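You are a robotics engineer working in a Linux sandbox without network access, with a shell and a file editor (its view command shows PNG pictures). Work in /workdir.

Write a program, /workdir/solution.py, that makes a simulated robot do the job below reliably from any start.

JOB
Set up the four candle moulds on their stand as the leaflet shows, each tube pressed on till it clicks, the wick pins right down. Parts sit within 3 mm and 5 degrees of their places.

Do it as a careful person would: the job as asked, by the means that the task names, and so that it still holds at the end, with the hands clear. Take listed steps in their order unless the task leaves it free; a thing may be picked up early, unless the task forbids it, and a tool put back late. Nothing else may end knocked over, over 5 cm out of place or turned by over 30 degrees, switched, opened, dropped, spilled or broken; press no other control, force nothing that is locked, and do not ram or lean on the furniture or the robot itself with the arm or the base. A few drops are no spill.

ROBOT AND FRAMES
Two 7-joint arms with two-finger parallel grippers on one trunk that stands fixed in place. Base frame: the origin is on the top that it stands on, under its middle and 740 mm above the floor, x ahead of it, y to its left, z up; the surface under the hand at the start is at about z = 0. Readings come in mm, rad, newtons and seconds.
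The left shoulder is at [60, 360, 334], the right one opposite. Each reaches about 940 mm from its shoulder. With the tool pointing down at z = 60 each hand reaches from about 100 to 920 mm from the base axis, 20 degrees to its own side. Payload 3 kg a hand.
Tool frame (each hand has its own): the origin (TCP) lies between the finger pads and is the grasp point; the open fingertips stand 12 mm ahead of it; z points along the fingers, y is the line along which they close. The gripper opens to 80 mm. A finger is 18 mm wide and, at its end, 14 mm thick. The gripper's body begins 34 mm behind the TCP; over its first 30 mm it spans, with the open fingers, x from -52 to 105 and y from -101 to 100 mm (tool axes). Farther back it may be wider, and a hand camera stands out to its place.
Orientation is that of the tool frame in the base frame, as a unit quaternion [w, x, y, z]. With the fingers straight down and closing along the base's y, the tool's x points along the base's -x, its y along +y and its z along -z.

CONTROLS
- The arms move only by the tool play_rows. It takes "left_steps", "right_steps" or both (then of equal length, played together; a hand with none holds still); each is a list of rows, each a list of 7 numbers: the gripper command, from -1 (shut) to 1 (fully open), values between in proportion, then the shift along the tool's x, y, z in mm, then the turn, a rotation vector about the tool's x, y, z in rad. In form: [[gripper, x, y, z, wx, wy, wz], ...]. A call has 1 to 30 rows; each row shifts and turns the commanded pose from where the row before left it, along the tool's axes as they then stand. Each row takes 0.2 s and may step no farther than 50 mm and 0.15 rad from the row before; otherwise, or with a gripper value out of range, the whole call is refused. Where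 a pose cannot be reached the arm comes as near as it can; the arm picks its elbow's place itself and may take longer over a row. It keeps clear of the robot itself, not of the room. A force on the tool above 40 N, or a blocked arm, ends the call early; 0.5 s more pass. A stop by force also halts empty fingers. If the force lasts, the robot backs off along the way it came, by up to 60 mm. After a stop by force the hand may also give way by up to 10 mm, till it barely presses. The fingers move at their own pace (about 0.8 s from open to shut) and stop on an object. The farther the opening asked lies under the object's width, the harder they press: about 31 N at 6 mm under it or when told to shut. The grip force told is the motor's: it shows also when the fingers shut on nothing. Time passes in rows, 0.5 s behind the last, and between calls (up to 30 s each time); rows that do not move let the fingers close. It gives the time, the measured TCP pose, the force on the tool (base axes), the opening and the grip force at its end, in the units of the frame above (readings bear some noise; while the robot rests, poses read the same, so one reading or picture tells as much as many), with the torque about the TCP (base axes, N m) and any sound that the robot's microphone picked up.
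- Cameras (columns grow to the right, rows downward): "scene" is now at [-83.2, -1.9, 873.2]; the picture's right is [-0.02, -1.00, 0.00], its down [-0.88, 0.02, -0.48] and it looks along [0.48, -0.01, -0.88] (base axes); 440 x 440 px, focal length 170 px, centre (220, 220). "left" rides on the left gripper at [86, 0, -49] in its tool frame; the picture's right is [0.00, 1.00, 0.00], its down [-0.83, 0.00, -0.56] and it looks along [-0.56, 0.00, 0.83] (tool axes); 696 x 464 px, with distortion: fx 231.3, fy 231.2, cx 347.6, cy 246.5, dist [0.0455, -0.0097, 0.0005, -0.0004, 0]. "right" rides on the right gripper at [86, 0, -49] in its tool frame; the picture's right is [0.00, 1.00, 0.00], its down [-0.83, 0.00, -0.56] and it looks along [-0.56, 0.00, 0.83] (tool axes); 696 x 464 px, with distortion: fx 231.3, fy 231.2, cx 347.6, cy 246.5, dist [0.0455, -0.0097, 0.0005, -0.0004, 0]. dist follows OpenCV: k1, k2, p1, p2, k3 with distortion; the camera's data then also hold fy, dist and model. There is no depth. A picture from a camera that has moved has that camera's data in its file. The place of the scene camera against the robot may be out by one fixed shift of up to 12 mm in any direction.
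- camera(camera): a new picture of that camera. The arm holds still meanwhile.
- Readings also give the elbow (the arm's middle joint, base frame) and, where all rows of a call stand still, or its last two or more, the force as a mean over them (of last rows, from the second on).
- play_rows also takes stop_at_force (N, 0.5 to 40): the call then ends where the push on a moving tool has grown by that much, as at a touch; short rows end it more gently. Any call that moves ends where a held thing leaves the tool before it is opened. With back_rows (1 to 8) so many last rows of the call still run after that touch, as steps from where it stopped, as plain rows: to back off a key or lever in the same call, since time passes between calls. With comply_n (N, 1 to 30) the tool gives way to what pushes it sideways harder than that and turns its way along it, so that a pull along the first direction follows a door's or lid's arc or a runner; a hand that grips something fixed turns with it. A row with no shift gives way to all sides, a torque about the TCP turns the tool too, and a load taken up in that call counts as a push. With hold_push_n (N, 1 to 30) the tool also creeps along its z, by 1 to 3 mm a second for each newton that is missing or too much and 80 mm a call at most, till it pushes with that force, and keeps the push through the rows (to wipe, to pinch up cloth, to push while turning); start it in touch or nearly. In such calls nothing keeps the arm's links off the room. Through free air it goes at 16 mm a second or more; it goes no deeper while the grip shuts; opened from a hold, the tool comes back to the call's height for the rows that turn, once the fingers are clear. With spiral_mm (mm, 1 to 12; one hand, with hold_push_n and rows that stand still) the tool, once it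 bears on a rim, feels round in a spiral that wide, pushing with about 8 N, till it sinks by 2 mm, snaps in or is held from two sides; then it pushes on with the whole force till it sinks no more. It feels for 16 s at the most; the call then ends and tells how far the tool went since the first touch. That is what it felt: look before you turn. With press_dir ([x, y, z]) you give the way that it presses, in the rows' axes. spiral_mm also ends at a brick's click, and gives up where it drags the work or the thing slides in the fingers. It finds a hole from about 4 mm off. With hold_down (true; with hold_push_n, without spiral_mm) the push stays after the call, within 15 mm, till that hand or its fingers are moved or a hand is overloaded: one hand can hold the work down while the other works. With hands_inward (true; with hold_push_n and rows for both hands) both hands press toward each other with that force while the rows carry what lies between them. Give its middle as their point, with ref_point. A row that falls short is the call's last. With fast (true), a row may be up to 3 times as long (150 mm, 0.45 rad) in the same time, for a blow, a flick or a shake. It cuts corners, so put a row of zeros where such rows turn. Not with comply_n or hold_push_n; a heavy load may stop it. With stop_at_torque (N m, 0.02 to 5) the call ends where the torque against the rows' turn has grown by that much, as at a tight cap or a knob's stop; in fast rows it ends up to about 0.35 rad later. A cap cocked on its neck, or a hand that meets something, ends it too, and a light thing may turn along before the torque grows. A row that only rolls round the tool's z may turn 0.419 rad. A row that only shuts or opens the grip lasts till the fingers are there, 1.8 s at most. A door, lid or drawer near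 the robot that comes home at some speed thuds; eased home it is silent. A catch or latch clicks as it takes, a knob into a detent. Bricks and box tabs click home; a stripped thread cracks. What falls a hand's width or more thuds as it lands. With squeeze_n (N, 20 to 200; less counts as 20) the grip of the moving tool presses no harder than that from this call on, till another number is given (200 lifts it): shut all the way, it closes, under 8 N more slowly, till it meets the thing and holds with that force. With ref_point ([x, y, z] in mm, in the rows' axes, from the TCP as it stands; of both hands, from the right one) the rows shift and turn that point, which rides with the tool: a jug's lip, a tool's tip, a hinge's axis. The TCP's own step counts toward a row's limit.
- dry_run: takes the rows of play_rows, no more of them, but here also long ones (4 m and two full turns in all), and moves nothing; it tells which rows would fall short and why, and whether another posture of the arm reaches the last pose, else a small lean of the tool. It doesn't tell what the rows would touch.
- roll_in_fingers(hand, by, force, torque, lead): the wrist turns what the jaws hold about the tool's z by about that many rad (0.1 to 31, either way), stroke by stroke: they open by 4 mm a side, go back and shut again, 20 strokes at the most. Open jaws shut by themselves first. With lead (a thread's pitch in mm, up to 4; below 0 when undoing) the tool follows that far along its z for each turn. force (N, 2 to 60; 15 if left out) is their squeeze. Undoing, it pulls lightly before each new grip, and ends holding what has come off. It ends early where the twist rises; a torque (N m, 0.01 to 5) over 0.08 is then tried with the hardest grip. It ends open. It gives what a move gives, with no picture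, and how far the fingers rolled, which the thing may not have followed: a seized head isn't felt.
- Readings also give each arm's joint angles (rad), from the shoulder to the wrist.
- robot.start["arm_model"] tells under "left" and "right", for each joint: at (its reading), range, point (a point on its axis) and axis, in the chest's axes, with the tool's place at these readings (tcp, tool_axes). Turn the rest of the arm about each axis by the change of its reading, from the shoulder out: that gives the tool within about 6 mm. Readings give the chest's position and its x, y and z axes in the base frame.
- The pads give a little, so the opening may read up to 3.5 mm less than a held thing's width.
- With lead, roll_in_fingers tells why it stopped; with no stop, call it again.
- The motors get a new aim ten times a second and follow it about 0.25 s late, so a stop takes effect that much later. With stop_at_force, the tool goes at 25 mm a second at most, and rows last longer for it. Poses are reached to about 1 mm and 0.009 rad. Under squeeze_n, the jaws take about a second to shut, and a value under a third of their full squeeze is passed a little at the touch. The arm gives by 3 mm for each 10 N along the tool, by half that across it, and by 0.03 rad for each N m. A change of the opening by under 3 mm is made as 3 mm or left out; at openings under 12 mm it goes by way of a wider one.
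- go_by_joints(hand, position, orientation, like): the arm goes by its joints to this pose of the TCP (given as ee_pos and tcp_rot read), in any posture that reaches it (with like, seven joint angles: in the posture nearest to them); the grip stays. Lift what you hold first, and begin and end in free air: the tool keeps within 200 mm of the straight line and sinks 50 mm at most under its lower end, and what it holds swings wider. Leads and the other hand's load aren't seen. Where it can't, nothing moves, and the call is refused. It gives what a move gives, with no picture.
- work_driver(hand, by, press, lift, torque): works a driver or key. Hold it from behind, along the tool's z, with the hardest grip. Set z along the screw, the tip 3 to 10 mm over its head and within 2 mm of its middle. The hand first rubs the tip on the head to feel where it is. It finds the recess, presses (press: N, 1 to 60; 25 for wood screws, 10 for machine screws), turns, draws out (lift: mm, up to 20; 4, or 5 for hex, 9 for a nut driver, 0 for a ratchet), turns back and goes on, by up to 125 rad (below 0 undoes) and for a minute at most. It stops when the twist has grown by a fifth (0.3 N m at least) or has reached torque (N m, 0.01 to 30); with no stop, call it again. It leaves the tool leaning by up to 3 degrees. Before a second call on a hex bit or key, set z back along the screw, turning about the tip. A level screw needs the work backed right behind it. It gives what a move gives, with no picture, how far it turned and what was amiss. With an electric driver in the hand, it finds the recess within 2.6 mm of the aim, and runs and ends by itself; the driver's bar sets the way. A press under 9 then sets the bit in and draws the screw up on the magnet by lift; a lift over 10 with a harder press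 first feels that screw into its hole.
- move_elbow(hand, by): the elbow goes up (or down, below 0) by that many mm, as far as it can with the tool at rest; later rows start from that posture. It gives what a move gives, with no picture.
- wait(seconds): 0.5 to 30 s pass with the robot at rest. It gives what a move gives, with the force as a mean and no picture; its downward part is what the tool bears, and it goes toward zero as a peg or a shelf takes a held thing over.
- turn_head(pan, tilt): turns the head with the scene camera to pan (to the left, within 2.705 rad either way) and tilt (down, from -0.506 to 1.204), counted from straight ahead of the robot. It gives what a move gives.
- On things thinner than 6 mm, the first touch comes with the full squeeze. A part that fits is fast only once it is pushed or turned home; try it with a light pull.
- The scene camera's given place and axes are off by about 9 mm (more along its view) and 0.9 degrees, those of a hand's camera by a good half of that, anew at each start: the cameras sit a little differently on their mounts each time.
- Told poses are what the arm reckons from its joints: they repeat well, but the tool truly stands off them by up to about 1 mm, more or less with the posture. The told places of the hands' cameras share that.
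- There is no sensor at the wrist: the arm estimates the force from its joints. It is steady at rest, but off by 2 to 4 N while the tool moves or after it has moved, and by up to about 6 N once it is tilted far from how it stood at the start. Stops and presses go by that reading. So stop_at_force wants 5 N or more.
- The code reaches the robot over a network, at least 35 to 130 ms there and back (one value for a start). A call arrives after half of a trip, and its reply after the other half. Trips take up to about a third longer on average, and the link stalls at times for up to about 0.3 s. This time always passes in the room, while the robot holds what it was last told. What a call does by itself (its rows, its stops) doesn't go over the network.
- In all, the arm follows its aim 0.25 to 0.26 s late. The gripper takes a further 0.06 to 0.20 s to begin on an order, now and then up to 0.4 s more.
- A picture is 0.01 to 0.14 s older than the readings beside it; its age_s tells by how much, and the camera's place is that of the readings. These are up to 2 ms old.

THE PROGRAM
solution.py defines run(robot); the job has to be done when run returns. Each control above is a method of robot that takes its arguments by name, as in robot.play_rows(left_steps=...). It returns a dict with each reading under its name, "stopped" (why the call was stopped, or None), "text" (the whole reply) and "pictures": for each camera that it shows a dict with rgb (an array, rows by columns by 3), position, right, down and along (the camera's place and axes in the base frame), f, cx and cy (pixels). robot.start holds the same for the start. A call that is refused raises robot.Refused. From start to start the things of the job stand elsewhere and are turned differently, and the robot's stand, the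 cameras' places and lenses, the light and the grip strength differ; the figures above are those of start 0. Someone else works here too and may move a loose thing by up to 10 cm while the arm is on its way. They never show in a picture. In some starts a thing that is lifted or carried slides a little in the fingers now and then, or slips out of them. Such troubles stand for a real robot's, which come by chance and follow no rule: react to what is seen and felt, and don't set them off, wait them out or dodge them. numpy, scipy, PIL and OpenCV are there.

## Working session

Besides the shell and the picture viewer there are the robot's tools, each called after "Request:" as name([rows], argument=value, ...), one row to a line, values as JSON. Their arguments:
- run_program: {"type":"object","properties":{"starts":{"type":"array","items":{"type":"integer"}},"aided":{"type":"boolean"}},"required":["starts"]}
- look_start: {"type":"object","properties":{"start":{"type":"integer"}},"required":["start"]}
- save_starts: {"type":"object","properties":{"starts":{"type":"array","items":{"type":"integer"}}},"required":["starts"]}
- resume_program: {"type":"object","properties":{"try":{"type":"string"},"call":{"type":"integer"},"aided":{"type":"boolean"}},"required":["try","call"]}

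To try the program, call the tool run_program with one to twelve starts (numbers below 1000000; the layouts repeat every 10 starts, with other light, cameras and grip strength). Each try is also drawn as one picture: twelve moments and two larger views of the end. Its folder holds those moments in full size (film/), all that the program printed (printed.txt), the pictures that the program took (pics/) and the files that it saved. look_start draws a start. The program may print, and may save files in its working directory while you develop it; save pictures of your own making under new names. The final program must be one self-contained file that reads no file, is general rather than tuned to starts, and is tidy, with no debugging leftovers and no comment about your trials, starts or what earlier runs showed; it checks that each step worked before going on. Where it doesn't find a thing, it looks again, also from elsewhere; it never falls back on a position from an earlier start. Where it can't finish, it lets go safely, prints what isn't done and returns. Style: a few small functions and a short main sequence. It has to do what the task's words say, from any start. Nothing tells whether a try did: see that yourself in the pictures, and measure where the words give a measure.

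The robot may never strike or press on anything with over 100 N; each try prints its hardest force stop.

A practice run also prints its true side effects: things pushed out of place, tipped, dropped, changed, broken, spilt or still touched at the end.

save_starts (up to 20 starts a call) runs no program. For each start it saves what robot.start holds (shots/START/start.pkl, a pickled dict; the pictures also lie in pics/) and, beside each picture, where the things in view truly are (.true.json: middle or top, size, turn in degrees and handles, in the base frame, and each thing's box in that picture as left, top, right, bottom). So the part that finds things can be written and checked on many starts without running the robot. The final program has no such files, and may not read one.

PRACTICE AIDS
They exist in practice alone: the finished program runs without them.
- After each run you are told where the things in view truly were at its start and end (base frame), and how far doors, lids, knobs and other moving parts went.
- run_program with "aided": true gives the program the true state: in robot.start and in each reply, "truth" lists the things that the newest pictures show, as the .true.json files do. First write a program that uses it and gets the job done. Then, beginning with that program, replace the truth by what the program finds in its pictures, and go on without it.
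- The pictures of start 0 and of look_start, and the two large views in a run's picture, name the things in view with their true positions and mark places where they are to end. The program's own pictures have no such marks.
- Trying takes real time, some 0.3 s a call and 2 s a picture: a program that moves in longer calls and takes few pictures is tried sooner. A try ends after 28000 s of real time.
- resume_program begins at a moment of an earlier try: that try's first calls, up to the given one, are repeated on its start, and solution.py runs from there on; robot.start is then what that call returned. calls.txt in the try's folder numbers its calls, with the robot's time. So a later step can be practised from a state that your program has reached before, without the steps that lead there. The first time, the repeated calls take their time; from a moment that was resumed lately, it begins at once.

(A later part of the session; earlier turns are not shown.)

```bash
cd /workdir; ls; wc -l src/*.py; cat mk.sh; cat /tmp/x.py; ls runs | tail -20
```

```text
__pycache__
dev
mk.sh
pics
runs
shots
solution.py
src
src_old0
src_old1
src_old2
start0
v
   68 src/a_poses.py
  154 src/b_things.py
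  174 src/c_sight.py
   57 src/d_room.py
  128 src/e_arm.py
  195 src/f_bench.py
  113 src/g_plan.py
  216 src/h_moves.py
   73 src/z_main.py
 1178 total
#!/bin/sh
# mk.sh [extra files]: builds solution.py
cd /workdir; cat src/*.py "$@" > solution.py; python -m py_compile solution.py; wc -l solution.py
_seated = seated
REDO = ['square foot', 'wick bar', "round mould's pin", "oval mould's pin", 'oval foot']
def seated(bench, part, picture):
    r = _seated(bench, part, picture)
    if part.name in REDO: REDO.remove(part.name); return False
    return r
020_start106
020_start107
020_start108
020_start109
021_start100
022_start100
023_start8
024_start110
024_start111
024_start112
024_start113
024_start114
024_start115
024_start116
024_start117
024_start118
024_start119
025_start114
025_start115
025_start116
```

```bash
cd /workdir; cat src/a_poses.py src/b_things.py src/c_sight.py
```

```text
"""Sets up the four candle moulds on their stand: feet, tubes, wick bar, wick pins.

Lengths are in mm and angles in degrees. A pose is a 4 x 4 matrix in the base frame.
"""
import copy
import itertools
from collections import Counter, namedtuple
from contextlib import suppress

import cv2
import numpy as np
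from numpy.linalg import inv
from scipy.optimize import least_squares
from scipy.spatial.transform import Rotation


class NotDone(Exception):
    """A step that did not work."""


# ---------------------------------------------------------------- poses

def frame(position=(0, 0, 0), turn=(0, 0, 0)):
    pose = np.eye(4)
    pose[:3, :3] = cv2.Rodrigues(np.radians(np.asarray(turn, float)))[0]
    pose[:3, 3] = position
    return pose


def level(x=0, y=0, z=0, yaw=0):
    return frame((x, y, z), (0, 0, yaw))


def downward(lean=0):
    """Fingers down, the hand leaning toward its camera's side by that angle."""
    return frame(turn=(0, 180 - lean, 0))


def raised(pose, by):
    return level(z=by) @ pose


def at_height(pose, z):
    return raised(pose, z - pose[2, 3])


def moved(pose, points):
    return points @ pose[:3, :3].T + pose[:3, 3]


def yaw_of(pose):
    return np.degrees(np.arctan2(-pose[0, 1], pose[1, 1]))


def flat(pose, z=0):
    return level(*pose[:2, 3], z, yaw_of(pose))


def between(start, end):
    """Shift and turn that lead from one pose to another, in the axes of the first."""
    step = inv(start) @ end
    return np.r_[step[:3, 3], Rotation.from_matrix(step[:3, :3]).as_rotvec(degrees=True)]


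def length(vectors):
    return np.linalg.norm(vectors, axis=-1)


# ---------------------------------------------------------------- the parts of the set

# Per mould: colour, place along the stand, and the turn after which it looks the same.
MOULDS = {"round": ("red", -108, 15), "square": ("yellow", -36, 90),
          "hexagonal": ("green", 36, 60), "oval": ("purple", 108, 180)}
FOOTPRINTS = {"round": (0, 0, 25), "square": (22, 22, 0), "hexagonal": (3.5, 0, 23), "oval": (8, 0, 20)}
POSTS, BLOCK_HOLES = (-162, 162), (-60, -20, 20, 60)
# Per kind of part: the fingertips' height on it, its seat's height, and how deep it goes into its guide.
TIPS = {"foot": 7, "tube": 59, "bar": 3, "pin": 126, "shaft": 2}
SEATS = {"foot": 11, "tube": 27, "bar": 122, "pin": 13}
DEPTHS = {"foot": 4.6, "tube": 10, "bar": 18, "pin": 123, "shaft": 0}
# An edge shows while the cosine between its outward normal and the way to the camera is in such a range.
NEAR, FAR, ALL = (0.12, 1), (-1, 0.05), (-1, 1)


def ellipse(a, b, count=36):
    """A contour: rows of a point and its outward normal."""
    t = (np.arange(count) + 0.5) * 2 * np.pi / count
    normals = np.c_[b * np.cos(t), a * np.sin(t)]
    return np.c_[a * np.cos(t), b * np.sin(t), normals / length(normals)[:, None]]


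def polygon(corners, spacing):
    rows = []
    for a, b in zip(corners, np.roll(corners, -1, axis=0)):
        count = max(5, int(length(b - a) / spacing))
        normal = np.array([b[1] - a[1], a[0] - b[0]]) / length(b - a)
        rows += [[*(a + (b - a) * (k + 1) / (count + 1)), *normal] for k in range(count)]
    return np.array(rows)


def rectangle(a, b, spacing=8):
    return polygon(np.array([[a, -b], [a, b], [-a, b], [-a, -b]], float), spacing)


def mould(shape, grow=0):
    """The contour of a mould's foot, grown all round."""
    if shape == "square":
        return rectangle(22 + grow, 22 + grow, 4)
    if shape == "hexagonal":
        t = np.radians(np.arange(0, 360, 60))
        return polygon((23 + grow) / np.cos(np.pi / 6) * np.c_[np.cos(t), np.sin(t)], 4)
    a, b = (25, 25) if shape == "round" else (28, 20)
    return ellipse(a + grow, b + grow)


def edge(contour, z, side=ALL, bright=0, x=0):
    """Rows of point, normal, side that shows, and whether the inside (1) or outside (-1) is brighter."""
    points = np.insert(contour[:, :2] + (x, 0), 2, z, axis=1)
    return np.c_[points, np.insert(contour[:, 2:], 2, 0, axis=1), np.tile((*side, bright), (len(contour), 1))]


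def slab(contour, bottom, top):
    """The outline of an upright prism."""
    return [edge(contour, bottom, NEAR), edge(contour, top, FAR)]


class Thing:
    """What a thing looks like and the room it takes, with its origin in the middle of its underside.

    Its colour ends at its outline; its edges are the outline and its other lines.
    Its solids are upright prisms with rounded corners: x, y, half length, half width, radius, top.
    It stands on the table or rides with a carrier: the stand, the pin block or an arm.
    """

    def __init__(self, name, colour, turn, outline, lines, solids, slot=0):
        self.name, self.kind, self.colour, self.turn = name, name.split()[-1], colour, turn
        self.outline, self.edges = np.vstack(outline), np.vstack(outline + lines)
        self.outline[:, 8] = 1
        self.solids = np.array(solids, float)
        self.seat = level(slot, 0, SEATS.get(self.kind, 0))
        self.carrier = self.place = self.fallen = None
        self.source = None      # itself as it stood when it was last picked up
        self.done = False

    @property
    def pose(self):
        if self.carrier is None:
            return self.place
        return None if self.carrier.pose is None else self.carrier.pose @ self.place

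    @property
    def points(self):
        return moved(self.pose, self.edges[:, :3])

    def put(self, pose, carrier=None):
        self.carrier, self.place = carrier, inv(carrier.pose) @ pose if carrier else pose


class Fallen(Thing):
    """The looks of a part that has fallen over, with the part's pose in it and the yaw of a second hand's grasp."""

    def __init__(self, part, lie, cross, name, *looks):
        super().__init__(name, part.colour, *looks)
        self.part, self.lie, self.cross = part, lie, cross


def make_stand():
    rims = [edge(mould(shape, grow), z, ALL, bright, x) for shape, (_, x, _) in MOULDS.items()
            for grow, z, bright in ((4.6, 15.6, 1), (0.65, 14.5, -1))]
    posts = [(x, 0, 0, 0, radius, z) for x in POSTS for radius, z in ((7, 122), (4, 140))]
    return Thing("stand", "blue", 360, slab(rectangle(180, 48), 0, 10), rims, [(0, 0, 180, 48, 0, 10)] + posts)


def make_foot(shape):
    colour, slot, turn = MOULDS[shape]
    outline = [edge(mould(shape, -0.2), 0.8, NEAR), edge(mould(shape), 16, (-0.3, 0.12)),
               edge(mould(shape, -5.6), 25.8, (-1, -0.45))]
    lines = [edge(mould(shape, 0.1), 16.2, NEAR), edge(mould(shape, -7.7), 26, (-0.3, 1))]
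    foot = Thing(f"{shape} foot", colour, turn, outline, lines, [(0, 0, *FOOTPRINTS[shape], 26)], slot)
    foot.fallen = Fallen(foot, frame((0, 0, 26), (180, 0, 0)), 60 if turn == 60 else 90, f"overturned {foot.name}", turn,
                         slab(mould(shape), 10, 25.4), [edge(mould(shape), 25.6, NEAR), edge(ellipse(2.3, 2.3, 8), 26)],
                         foot.solids)
    return foot


def make_tube(shape):
    colour, slot, turn = MOULDS[shape]
    outline = [edge(mould(shape, -0.8), 0, NEAR), edge(mould(shape, -0.8) * (1, 1, -1, -1), 12, (-1, -0.12))]
    lines = [edge(mould(shape, -1.1), 80, ALL, 1), edge(mould(shape, -4.1), 80, ALL, -1)]
    return Thing(f"{shape} tube", colour, turn, outline, lines, [(0, 0, *FOOTPRINTS[shape], 80)], slot)


def make_bar():
    bores = [(x, 2.3) for _, x, _ in MOULDS.values()] + [(x, 4.4) for x in POSTS]
    holes = [edge(ellipse(radius + wider, radius + wider, 12), z, x=x)
             for x, radius in bores for wider, z in ((0, 12.1), (2.2, 13.8))]
    return Thing("wick bar", "wood", 180, slab(rectangle(175.7, 12.9), 0, 13.1), holes, [(0, 0, 176, 13, 0, 14)])


def make_pin(shape):
    sides = np.array([[0, 2, 0, 1], [0, -2, 0, -1]])
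    shaft = [edge(ellipse(2, 2, 16) * (0.35, 0.7, 1, 1), 0, (0.3, 1))] + [edge(sides, z) for z in range(4, 120, 6)]
    head = [edge(ellipse(radius, radius), z, side, -1)
            for radius, z, side in ((8, 123.3, NEAR), (7.7, 139, (-0.3, 0.12)), (6, 140.7, (-1, -0.3)))]
    pin = Thing(f"{shape} mould's pin", "black", 180, head, shaft, [(0, 0, 0, 0, 8, 141)], MOULDS[shape][1])
    lying = [edge(rectangle(9, 8, 3), 8)] + [edge(sides, 8 + x / 21, x=x) for x in range(-128, -12, 6)]
    pin.fallen = Fallen(pin, frame((-132, 0, 2), (0, 87.4, 0)), 180, "fallen pin's shaft", 360, lying, [],
                        [(-62, 0, 70, 8, 0, 16)])
    return pin


def make_block():
    top = rectangle(80, 25)
    return Thing("pin block", "wood", 180, slab(top, 0, 50), [edge(top, 50, NEAR)], [(0, 0, 80, 25, 0, 50)])


def make_leaflet():
    board, slope = edge(rectangle(210, 149, 20), 0), frame((0, -22.5, 135.5), (60, 0, 0))
    board[:, :3], board[:, 3:6] = moved(slope, board[:, :3]), board[:, 3:6] @ slope[:3, :3].T
    steps = [(0, (y + 100) / 2, 212, (100 - y) / 2, 0, 200 + 1.74 * y) for y in range(-100, 50, 15)]
    return Thing("leaflet", "white", 360, [board], [], steps)


# ---------------------------------------------------------------- seeing

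# Hue, its tolerance, and the saturations at which a colour begins to count and counts in full.
COLOURS = {"red": (37, 13, 0.10, 0.25), "yellow": (79, 9, 0.10, 0.28), "green": (148, 25, 0.06, 0.16),
           "blue": (242, 20, 0.05, 0.13), "purple": (312, 25, 0.05, 0.14), "wood": (72, 20, 0.18, 0.28)}
TABLE = np.mgrid[60:640:4, -520:560:4].transpose(1, 2, 0).astype(float)


class Picture:
    """A hand camera's picture, rid of distortion, with what the hand hides masked out."""

    def __init__(self, shot, mount):
        axes = np.array([shot["right"], shot["down"], shot["along"]]).T
        self.told = frame(shot["position"], Rotation.from_matrix(axes).as_rotvec(degrees=True))
        self.pose = self.told @ mount
        self.lens = np.array([[shot["f"], 0, shot["cx"]], [0, shot.get("fy", shot["f"]), shot["cy"]], [0, 0, 1]])
        dist = np.array(shot.get("dist", [0] * 5), float)
        rgb = cv2.GaussianBlur(cv2.undistort(np.float32(shot["rgb"]), self.lens, dist), (0, 0), 0.55)
        self.lab = cv2.cvtColor(rgb / 255, cv2.COLOR_RGB2Lab)

        self.clear = np.uint8(cv2.undistort(np.ones(rgb.shape[:2]), self.lens, dist) > 0.99)
        self.clear[:5] = self.clear[-25:] = self.clear[:, :5] = self.clear[:, -5:] = 0

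        red, green, blue = np.log(rgb + 10).transpose(2, 0, 1)
        chroma = (red - green) / np.sqrt(2) + 1j * (red + green - 2 * blue) / np.sqrt(6)
        grey = (abs(chroma) < 0.13) & (self.clear > 0)
        chroma -= np.percentile(chroma[grey].real, 35) + 1j * np.percentile(chroma[grey].imag, 35)
        self.colours = {"white": 2.5 * green, "black": 2.5 * (np.median(green[grey]) - green)}
        for name, (hue, tolerance, faint, full) in COLOURS.items():
            off = abs(np.angle(chroma * np.exp(-1j * np.radians(hue)), deg=True))
            share = np.clip(3 - 2.5 * off / tolerance, 0, 1) * np.clip((abs(chroma) - faint) / (full - faint), 0, 1)
            self.colours[name] = np.float32(share)

    def without(self, clouds):
        """The picture with all that is masked out which some things, given by their points, cover."""
        rest = copy.copy(self)
        rest.clear = self.clear.copy()
        for points in clouds:
            ahead = points[(points - self.pose[:3, 3]) @ self.pose[:3, 2] > 15]
            if len(ahead):
                hull = cv2.convexHull(np.int32(self.project(ahead)))
                cv2.fillConvexPoly(rest.clear, hull, 0)
                cv2.polylines(rest.clear, [hull], True, 0, 7)
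        return rest

    def project(self, points, camera=None):
        camera = self.pose if camera is None else camera
        rays = (points - camera[:3, 3]) @ (camera[:3, :3] @ self.lens.T)
        return rays[..., :2] / np.maximum(rays[..., 2:], 1e-3)

    def sample(self, image, points):
        """The image's values at these points, and whether the points are in view."""
        u, v = np.moveaxis(np.clip(self.project(points) + 0.5, 0, np.array(image.shape[::-1]) - 1).astype(int), -1, 0)
        return image[v, u], self.clear[v, u] > 0

    def facing(self, edges, pose):
        """Which of the edges lie on the side that shows."""
        sight = moved(inv(pose), self.pose[:3, 3]) - edges[:, :3]
        slant = np.sum(sight * edges[:, 3:6], axis=1) / length(sight)
        return (edges[:, 6] <= slant) & (slant <= edges[:, 7])

    def showing(self, edges, pose):
        return edges[self.facing(edges, pose) & self.sample(self.clear, moved(pose, edges[:, :3]))[1]]

    def edges_near(self, edges, pose, reach, colour=None):
        """Model points, the edge (of one colour, or any) within reach of each in pixels, and the way across it."""
        edges = self.showing(edges, pose)
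        if not len(edges):
            return np.zeros((0, 3)), np.zeros((0, 2)), np.zeros((0, 2))
        at = self.project(moved(pose, edges[:, :3]))
        along = self.project(moved(pose, edges[:, :3] + 0.1 * np.cross((0, 0, 1), edges[:, 3:6]))) - at
        along /= length(along)[:, None] + 1e-12
        across = along[:, ::-1] * (-1, 1)
        offsets = np.arange(-reach - 1, reach + 1.1, 0.5)
        lines = at[:, None] + offsets[:, None] * across[:, None]
        image = cv2.GaussianBlur(40 * self.colours[colour], (0, 0), 1.2) if colour else self.lab
        profile = sum(cv2.remap(image, np.float32(lines + k * along[:, None]), None, cv2.INTER_CUBIC)
                      for k in (-1, 0, 1)) / 3
        slope = np.atleast_3d(profile[:, 2:] - profile[:, :-2])
        strength = np.where(edges[:, 8:] != 0, -edges[:, 8:] * slope[..., 0], length(slope * (1, 1.5, 1.5)))
        before, middle, after = strength[:, :-2], strength[:, 1:-1], strength[:, 2:]
        peaks = (middle >= before) & (middle > after) & (middle > (3 if colour else 1.2))
        best = np.argmax(peaks * middle * np.exp(-(offsets[2:-2] / reach) ** 2), axis=1)
        exact = offsets[2:-2] + 0.25 * (before - after) / np.minimum(before - 2 * middle + after, -1e-6)
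        found = peaks.any(axis=1)
        offset = exact[np.arange(len(best)), best]
        return edges[found, :3], (at + offset[:, None] * across)[found], across[found]


def likeness(thing, pose, pictures, shifts=np.zeros((1, 3))):
    """From 0 to 1: how well the thing's colour ends where it would, at the pose plus each shift."""
    total, count = np.zeros((2, len(shifts)))
    for picture in pictures:
        outline = thing.outline[picture.facing(thing.outline, pose)]
        margin = outline[:, 3:6] * {"leaflet": 8, "shaft": 2}.get(thing.kind, 4)
        (inside, seen), (outside, seen_too) = (
            picture.sample(picture.colours[thing.colour], moved(pose, outline[:, :3] + out) + shifts[:, None])
            for out in (-margin, margin))
        contrast = abs(inside - outside) if thing.kind == "shaft" else inside - outside      # steel may gleam
        total += np.sum(np.clip(contrast, 0, 1) * (seen & seen_too), axis=1)
        count += np.sum(seen & seen_too, axis=1)
    return total / np.maximum(count, 0.15 * len(thing.outline))


def best_near(thing, pose, pictures, span, turns):
    """The likeliest pose on a grid of shifts (up to span) and turns about this one."""
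    shifts = np.mgrid[-span:span:11j, -span:span:11j, 0:1].reshape(3, -1).T
    best = -1, pose
    for turn in turns:
        turned = pose @ level(yaw=turn)
        scores = likeness(thing, turned, pictures, shifts) - 1e-4 * length(shifts) - 1e-4 * abs(turn)
        if scores.max() > best[0]:
            best = scores.max(), level(*shifts[scores.argmax()]) @ turned
    return best


def patches(colour, pictures, z, least):
    """Level poses of the patches of a colour on the table, along their length, with their sizes."""
    points = np.insert(TABLE, 2, z, axis=2)
    values, seen = np.array([picture.sample(picture.colours[colour], points) for picture in pictures]).swapaxes(0, 1)
    share = cv2.GaussianBlur(np.sum(values * seen, axis=0) / np.maximum(seen.sum(axis=0), 1), (0, 0), 1.5)
    count, labels = cv2.connectedComponents(np.uint8(share > least))
    found = []
    for label in sorted(range(1, count), key=lambda k: -share[labels == k].sum()):
        (x, y), (a, b), yaw = cv2.minAreaRect(np.float32(TABLE[labels == label]))
        found.append((level(x, y, 0, yaw + 90 * (b > a)), max(a, b), min(a, b)))
    return found


def fit(edges, pose, pictures, slack, reaches, colour=None, pivot=np.eye(4), mount_slack=(0,) * 6):
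    """Lays the edges on those of the pictures, which may also correct the cameras' places.

    The slack tells how far each coordinate of the pivot, a frame on the thing, may be off.
    Gives the pose and the share of the edge points in view that agree with it.
    """
    slack = np.r_[slack, mount_slack]
    free = np.flatnonzero(slack)

    def unpack(values):
        change = np.zeros(12)
        change[free] = values * slack[free]
        return pose @ pivot @ frame(change[:3], change[3:6]) @ inv(pivot), frame(change[6:9], change[9:])

    def gaps(values):
        place, mount = unpack(values)
        return np.concatenate([np.sum((picture.project(moved(place, points), camera @ mount) - at) * across, axis=1)
                               for picture, camera, (points, at, across) in zip(pictures, cameras, found)])

    def misses(values, scale):
        gap = gaps(values)
        return np.r_[scale * np.sign(gap) * np.sqrt(np.log1p((gap / scale) ** 2)), values]

    cameras, values = [picture.pose for picture in pictures], np.zeros(len(free))
    for reach in reaches:
        found = [picture.edges_near(edges, unpack(values)[0], reach, colour) for picture in pictures]
        values = least_squares(misses, values, args=[max(0.4, reach / 5)], max_nfev=15).x
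        for picture, camera in zip(pictures, cameras):
            picture.pose = camera @ unpack(values)[1]
    place = unpack(values)[0]
    in_view = sum(len(picture.showing(edges, place)) for picture in pictures)
    return place, np.sum(abs(gaps(values)) < 0.7) / max(in_view, 36)


def best(fits):
    return max(fits, key=lambda result: result[1])


def refine(thing, pose, pictures, slack, reach=6, **options):
    """Fits a thing roughly by its colour, then exactly by all its edges; a bar's holes are sought along it."""
    pose, _ = fit(thing.outline, pose, pictures, slack, (reach, reach / 2), thing.colour, **options)
    shifts = range(-8, 9, 2) if thing.kind == "bar" else (0,)
    return best(fit(thing.edges, pose @ level(x), pictures, slack, (3, 2, 2), **options) for x in shifts)
```

```bash
cd /workdir; cat src/d_room.py src/e_arm.py src/f_bench.py
```

```text
# ---------------------------------------------------------------- room for the hand

# Solids as they stand: x, y, yaw, half length, half width, radius, top.
MAST_FOOT = np.array([(40, 0, 0, 40, 30, 0, 130)])
MAST_AND_WALLS = np.array([(0, 0, 0, 0, 0, 48, 2000), (900, 0, 0, 200, 900, 0, 2000), (0, 850, 0, 900, 200, 0, 2000)])
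ARM_BASES = np.array([(60, y, 0, 0, 0, 82, 2000) for y in (-360, 360)])


def box(x, y, z):
    """Points all over the surface of a box."""
    axes = [np.linspace(low, high, int((high - low) / 9) + 2) for low, high in (x, y, z)]
    points = np.stack(np.meshgrid(*axes), -1).reshape(-1, 3)
    return points[np.isclose(points.T, np.transpose([x, y, z])[..., None]).any(axis=(0, 1))]


BODY = np.vstack([box((-21, 21), (-101, 101), (-70, -34)), box((-31, 31), (-101, 101), (-110, -70)),
                  box((-52, -21), (-17, 17), (-80, -44)), box((28, 80), (-6, 6), (-98, -68)),
                  box((72, 108), (-13, 13), (-82, -48)),
                  *[edge(ellipse(50, 50), z)[:, :3] for z in range(-270, -100, 15)]])


WRIST = 210          # from the grasp point back to the wrist
JOINT = 88           # from there to the joint that bends the wrist
HOUSING = np.array([(x - JOINT, y, z) for x, z, *_ in ellipse(55, 55, 16) for y in range(-100, 101, 20)])


def fingers(opening):
    """Points of either finger, in the tool's frame."""
    inner = opening / 2
    finger = np.vstack([box((-9, 9), (inner, inner + 14), (-8, 12)), box((-10, 10), (inner, inner + 27), (-34, -20))])
    return finger, finger * (1, -1, 1)


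def solids_at(thing, pose):
    return np.array([(*moved(pose, np.array([x, y, 0]))[:2], yaw_of(pose), a, b, radius, pose[2, 3] + top)
                     for x, y, a, b, radius, top in thing.solids])


def beside(points, solids):
    """The level distance of each point from each solid, below zero within it."""
    x, y, yaw, a, b, radius, _ = solids.T
    spot = (points[:, :1] - x + 1j * (points[:, 1:2] - y)) * np.exp(-1j * np.radians(yaw))
    along, across = abs(spot.real) - a, abs(spot.imag) - b
    return np.hypot(along.clip(0), across.clip(0)) + np.maximum(along, across).clip(None, 0) - radius


def clearance(points, solids):
    middle = points.mean(axis=0)
    solids = solids[beside(middle[None], solids)[0] < length(points[:, :2] - middle[:2]).max() + 30]
    return np.maximum(beside(points, solids), 1.5 * (points[:, 2:] - solids[:, 6])).min(initial=30)


def rise_over(points, solids):
    """How far the points have to rise to pass over the solids."""
    return (solids[:, 6] + 15 - points[:, 2:])[beside(points, solids) < 12].max(initial=-np.inf)


# ---------------------------------------------------------------- arms

class Arm:
    """One arm with its gripper and hand camera."""

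    def __init__(self, robot, hand):
        self.robot, self.hand, self.reading = robot, hand, robot.start
        self.side = 1 if hand == "left" else -1
        self.shoulder = np.array([60.0, 360.0 * self.side, 334.0])
        self.rest = level(410, 490 * self.side, 400) @ downward()
        self.upright = level(590, 330 * self.side, 300) @ downward()      # here the upper arm stands upright
        self.opening, self.clicked = 80, False
        self.mount = np.eye(4)      # how the camera sits off its told place

    def read(self, name):
        return self.reading[f"{self.hand}_{name}"]

    @property
    def pose(self):
        w, x, y, z = self.read("tcp_rot")
        return frame(self.read("ee_pos"), Rotation.from_quat([x, y, z, w]).as_rotvec(degrees=True))

    def polar(self, pose):
        """Radius, bearing and height of the wrist, roll off the middle of its range, and lean."""
        x, y, z = pose[:3, 3] - WRIST * pose[:3, 2] - self.shoulder
        bearing, yaw = np.degrees(np.arctan2(y, x)), yaw_of(pose)
        roll = (yaw - bearing + 45 * self.side + 180) % 360 - 180
        return np.r_[np.hypot(x, y), bearing, z, roll, between(level(yaw=yaw) @ downward(), pose)[3:]]

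    def from_polar(self, radius, bearing, z, roll, *lean):
        wrist = level(*self.shoulder, bearing) @ level(radius, 0, z, roll - 45 * self.side)
        return wrist @ downward() @ frame(turn=lean) @ level(z=WRIST)

    def wrist(self, pose):
        """The wrist's frame at a pose of the tool: z along the tool, x away from the shoulder."""
        wrist = pose @ level(z=-WRIST)
        x, y, _ = (wrist[:3, 3] - self.shoulder) * (1, 1, 0) @ wrist[:3, :3]
        return wrist @ level(yaw=np.degrees(np.arctan2(y, x)))

    def bulk(self, pose):
        """Points all over the hand and the wrist's housing, but for the fingers."""
        return np.vstack([moved(pose, BODY), moved(self.wrist(pose), HOUSING)])

    def ease(self, pose):
        """The least margin to the limits of reach and of wrist roll, to the mast, the other arm and the walls."""
        radius, _, _, roll = self.polar(pose)[:4]
        wrist, joint = moved(self.wrist(pose), np.array([(0, 0, 0), (-JOINT, 0, 0)]))
        span = length(joint - self.shoulder)
        mast = length(np.linspace(self.shoulder, wrist)[:, :2]).min()
        other = length(wrist[:2] - self.shoulder[:2] * (1, -1))
        return min(span - 215, 706 - span, radius - 200, 2 * (160 - abs(roll)),
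                   3 * (mast - 115), other - 200, 570 - abs(wrist[1]), 630 - wrist[0])

    def arc(self, start, goal, parts):
        a, b = self.polar(start), self.polar(goal)
        return [self.from_polar(*(a + (b - a) * t)) for t in np.linspace(0, 1, parts + 1)]

    def rows(self, poses):
        steps = [between(a, b) for a, b in zip(poses, poses[1:])]
        return [[self.opening / 40 - 1, *s[:3].tolist(), *np.radians(s[3:]).tolist()] for s in steps]

    def play(self, rows, **options):
        """Plays rows; tells whether they ran without a stop."""
        for first in range(0, len(rows), 30):
            self.reading = self.robot.play_rows(**{f"{self.hand}_steps": rows[first:first + 30]}, **options)
            self.clicked |= "snap" in str(self.reading.get("heard"))
            if "left the tool" in str(self.reading["stopped"]):
                raise NotDone(f"a part slipped out of the {self.hand} hand")
            if self.reading["stopped"]:
                return False
        return True

    def stay(self, **options):
        return self.play(self.rows([np.eye(4)] * 2), **options)

    def move(self, goal, step=45, **options):
        probe = np.array(self.rows(self.arc(self.pose, goal, 12)))
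        parts = 12 * max(length(probe[:, 1:4]).max() / step, length(probe[:, 4:]).max() / 0.14)
        return self.play(self.rows(self.arc(self.pose, goal, int(parts) + 1)), **options)

    def go(self, goal, **options):
        if not self.move(goal, **options) or length(between(self.pose, goal)) > 8:
            raise NotDone(f"the {self.hand} hand did not get where it should")

    def sweep(self, goal):
        """A long move through free air, in legs between which the elbow is kept up and so off the wall."""
        change = abs(self.polar(goal) - self.polar(self.pose))
        for pose in self.arc(self.pose, goal, int(max(change / (200, 25, 300, 70, 25, 25, 25))) + 1)[1:]:
            upright = level(*self.shoulder, self.polar(self.pose)[1])
            if abs(moved(inv(upright), self.read("elbow"))[1]) > 70:
                self.reading = self.robot.move_elbow(hand=self.hand, by=200)
            self.go(pose)

    def twisted(self):
        """Whether the upper arm is rolled half round, which forces the elbow out toward the wall."""
        return abs(self.read("joint angles")[2]) > np.pi / 2

    def swing(self, goal, joints):
        """Goes by the joints, into the posture nearest to these angles."""
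        x, y, z, w = Rotation.from_matrix(goal[:3, :3]).as_quat().tolist()
        with suppress(self.robot.Refused):
            self.reading = self.robot.go_by_joints(hand=self.hand, position=goal[:3, 3].tolist(),
                                                   orientation=[w, x, y, z], like=joints)

    def grip(self, opening):
        self.opening = float(np.clip(opening, 0, 80))
        self.stay()
        return self.read("width")

    def holding(self):
        self.reading = self.robot.wait(seconds=1)
        return self.opening == 0 and self.read("width") > 1

    def snap(self):
        picture = Picture(self.robot.camera(camera=self.hand)["pictures"][self.hand], self.mount)
        return picture.without(moved(self.pose, finger) for finger in fingers(self.read("width")))

    def reaches(self, waypoints, margin, side):
        """Whether the arm can follow a path that is shifted by a margin backward and to one side."""
        poses = [self.pose]
        for goal in waypoints:
            poses += self.arc(poses[-1], level(-margin, margin * side) @ goal, 4)[1:]
        try:
            return "fall short" not in self.robot.dry_run(**{f"{self.hand}_steps": self.rows(poses)})["text"]
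        except self.robot.Refused:
            return False


# ---------------------------------------------------------------- what is where

SURE, CERTAIN = 0.45, 0.6      # the matches from which a thing counts as seen, and as seen beyond doubt
ON_TABLE, NEAR_TABLE = (3, 3, 0, 0, 0, 5), (3, 3, 1, 0, 0, 5)
# Where the left hand looks from: x, y, z, yaw. The right hand's places mirror them.
VIEWS = [(380, 30, 340, 60), (250, 40, 340, 0), (360, 40, 340, -180), (310, 40, 220, -135), (290, 0, 220, -20)]
SIDE_VIEWS = [(400, 300, 300, 45), (480, 330, 300, -90), (400, 330, 300, -180)]


def calibrate(stand, pose, pictures):
    """Fits the stand, from a rough pose, together with how the camera sits on its mount; gives the agreement too."""
    pictures = [copy.copy(picture) for picture in pictures]
    pose, _ = fit(stand.outline, pose, pictures, (10, 10, 0, 0, 0, 3), (16, 8, 4), stand.colour,
                  mount_slack=(10, 10, 10, 1, 1, 1))
    pose, agreement = fit(stand.edges, pose, pictures, ON_TABLE, (5, 5, 3, 2, 2), mount_slack=(5, 5, 5, 0.5, 0.5, 0.5))
    return (pose, inv(pictures[0].told) @ pictures[0].pose), agreement


def find_stand(stand, shots):
    """Finds the stand in the pictures of both arms, which calibrates their cameras; tells whether it did."""
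    for plate, *_ in patches(stand.colour, sum(shots.values(), []), 8, 0.2)[:2]:
        fits = [best(calibrate(stand, plate @ level(yaw=turn), pictures) for turn in (0, 180))
                for pictures in shots.values()]
        if min(agreement for _, agreement in fits) > CERTAIN:
            for arm, ((pose, arm.mount), _) in zip(shots, fits):
                stand.put(pose)
                for picture in shots[arm]:
                    picture.pose = picture.told @ arm.mount
            return True
    return False


def register(picture, stand):
    """The picture with its place corrected by the stand, if that shows well in it."""
    exact = copy.copy(picture)
    _, agreement = fit(stand.edges, stand.pose, [exact], (0,) * 6, (3, 2), mount_slack=(1, 1, 1, 0.3, 0.3, 0.3))
    return exact if agreement > SURE else picture


def match(thing, pose, pictures):
    """How well a thing shows near a level pose, and its exact pose there."""
    if thing.kind == "leaflet":
        return likeness(thing, pose, pictures)[0], pose
    if thing.kind == "shaft":
        exact, score = fit(thing.edges, pose, pictures, ON_TABLE, (3, 2, 2))
    else:
        exact, score = refine(thing, pose, pictures, NEAR_TABLE)
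    if thing.kind != "tube":
        score = (score + likeness(thing, exact, pictures)[0]) / 2
    return score, flat(exact, pose[2, 3])


def seeds(thing, pictures):
    """Where a thing may be on the table: poses, each with the span and the turns to try about it."""
    if thing.kind == "leaflet":
        return [(level(x, y, 0, -90), 50, range(-40, 41, 5)) for x in (500, 600, 700) for y in range(-300, 301, 100)]
    if thing.kind == "shaft":
        return [(pose, 6, range(0, 360, 3)) for pose, size, _ in patches(thing.colour, pictures, 8, 0.6) if size < 60]
    z, least = (6, 0.08) if thing.kind == "tube" else (thing.solids[0, 5] / 2, 0.4)
    poses = [pose for pose, *_ in patches(thing.colour, pictures, z, least)[:6]]
    if thing.kind in ("foot", "tube"):
        return [(pose, 25, range(0, thing.turn, 10)) for pose in poses]
    ahead = np.array([1, 0, 0]) if thing.pose is None else thing.pose[:3, 0]
    return [(pose @ level(yaw=180 * (pose[:3, 0] @ ahead < 0)), 25, range(-9, 10, 3)) for pose in poses]


def search(thing, pictures, solids):
    """The best match for a thing anywhere on the table between some solids, and its pose."""
    found = [(0, None)]
    free = [seed for seed in seeds(thing, pictures) if beside(seed[0][None, :, 3], solids).min() > 0]
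    for pose, span, turns in free[:21]:
        _, pose = best_near(thing, pose, pictures, span, turns)
        score, pose = best_near(thing, pose, pictures, 5, range(-4, 5))
        if score > 0.05:
            found.append(match(thing, pose, pictures))
    return max(found, key=lambda result: result[0])


def in_view(thing, pictures, share=0.3):
    return any(picture.sample(picture.clear, thing.points)[1].mean() > share for picture in pictures)


class Bench:
    """The arms, and the things on the table as last seen."""

    def __init__(self, robot):
        self.arms = [Arm(robot, "left"), Arm(robot, "right")]
        self.stand, self.bar, self.block, self.leaflet = make_stand(), make_bar(), make_block(), make_leaflet()
        self.feet = [make_foot(shape) for shape in MOULDS]
        self.tubes = [make_tube(shape) for shape in MOULDS]
        self.pins = [make_pin(shape) for shape in MOULDS]
        self.parts = [self.bar, *self.feet, *self.tubes, *self.pins]
        self.things = [self.stand, self.leaflet, self.block, *self.parts]
        for pin, x in zip(self.pins, BLOCK_HOLES):
            pin.carrier, pin.place = self.block, level(x, 0, 6)
        self.failures = Counter()

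    def known(self):
        """The things whose poses are known, each as it looks now."""
        return [look for thing in self.things for look in (thing, thing.fallen) if look and look.pose is not None]

    def missing(self):
        known = self.known()
        return [thing for thing in self.things if thing not in known and thing.fallen not in known]

    def solids(self, but=None):
        others = [thing for thing in self.known() if not but or but not in (thing, thing.carrier)]
        return np.vstack([MAST_FOOT, *(solids_at(thing, thing.pose) for thing in others)])

    def other(self, arm):
        return self.arms[arm is self.arms[0]]

    def load(self, arm):
        return next((thing for thing in self.known() if thing.carrier is arm), None)

    def route(self, arm, start, goal, least, load=None, held=None, bounds=()):
        """The two corners of a path up from a pose and across to over a goal, high enough to clear everything."""
        points = np.vstack([*fingers(80)] + ([moved(held, load.edges[:, :3])] if load else []))
        solids = np.vstack([self.solids(but=load), *bounds])
        z = max(pose[2, 3] + rise_over(np.vstack([arm.bulk(pose), moved(pose, points)]), solids)
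                for pose in arm.arc(at_height(start, 300), at_height(goal, 300), 24))
        return [at_height(start, max(z, start[2, 3])), at_height(goal, max(z, least))]

    def travel(self, arm, goal, least):
        load = self.load(arm)
        for corner in self.route(arm, arm.pose, goal, least, load, load and load.place):
            arm.sweep(corner)

    def park(self, arm):
        """Takes an arm out of the other's way, drawing it in first if it is stretched toward the wall."""
        radius, bearing, *others = arm.polar(arm.pose)
        if radius > 580 and abs(bearing) < 55:
            self.travel(arm, arm.from_polar(560, bearing, *others), least=arm.pose[2, 3])
        if length(between(arm.pose, arm.rest)) > 10:
            self.travel(arm, arm.rest, least=arm.rest[2, 3])

    def straighten(self, arm):
        """Rolls a twisted upper arm back, where it stands upright and the tool can stay in place."""
        if arm.twisted():
            self.travel(arm, arm.upright, least=arm.upright[2, 3])
            arm.swing(arm.pose, [0, 0, 0, *arm.read("joint angles")[3:]])

    def look_round(self, arm, views):
        pictures = []
        for x, y, z, yaw in views:
            arm.go(at_height(arm.pose, max(z, arm.pose[2, 3])))
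            arm.sweep(level(x, y * arm.side, z, yaw * arm.side) @ downward())
            pictures.append(arm.snap())
        self.park(arm)
        return pictures

    def survey(self):
        """Looks over the whole table with both hands, and again from the sides if anything is missing."""
        shots = {arm: [] for arm in self.arms}
        for views in (VIEWS, SIDE_VIEWS):
            for arm in self.arms:
                shots[arm] += self.look_round(arm, views)
            if self.stand.pose is None and not find_stand(self.stand, shots):
                continue
            pictures = [register(picture, self.stand) for picture in sum(shots.values(), [])]
            self.follow(pictures)
            for thing in self.missing():
                if not thing.carrier:
                    self.find(thing, pictures)
            if not self.missing():
                return
        raise NotDone(f"the {self.missing()[0].name} was not found")

    def find(self, thing, pictures):
        """Finds a thing on the table; one that was in hand may also lie fallen, or be back in a hole."""
        looks = [thing, thing.fallen] if thing.source and thing.fallen else [thing]
        found = [(*search(look, pictures, self.solids()), None, look) for look in looks if look.kind != "pin"]
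        homes = [(self.stand.pose @ thing.seat, self.stand), (thing.source.pose, thing.source.carrier)] if thing.source else []
        found += [(match(thing, pose, pictures)[0], pose, carrier, thing) for pose, carrier in homes if carrier]
        score, pose, carrier, look = max(found, key=lambda result: result[0])
        if score > SURE - 0.1 * (look.kind == "shaft"):
            look.put(pose, carrier)

    def follow(self, pictures):
        """Follows the things on the table that have moved, by one picture only a short way; gives those seen."""
        sure, far = (CERTAIN, 130) if len(pictures) == 1 else (SURE, np.inf)
        seen = []
        for thing in self.known():
            if thing.carrier or thing.kind == "leaflet" or not in_view(thing, pictures):
                continue
            score, _ = match(thing, thing.pose, pictures)
            if score < SURE:
                better, pose = search(thing, pictures, self.solids(but=thing))
                if better < max(sure, score + 0.25) or length(between(thing.pose, pose)[:3]) > far:
                    continue
                thing.put(pose)
            seen.append(thing)
        return seen
```

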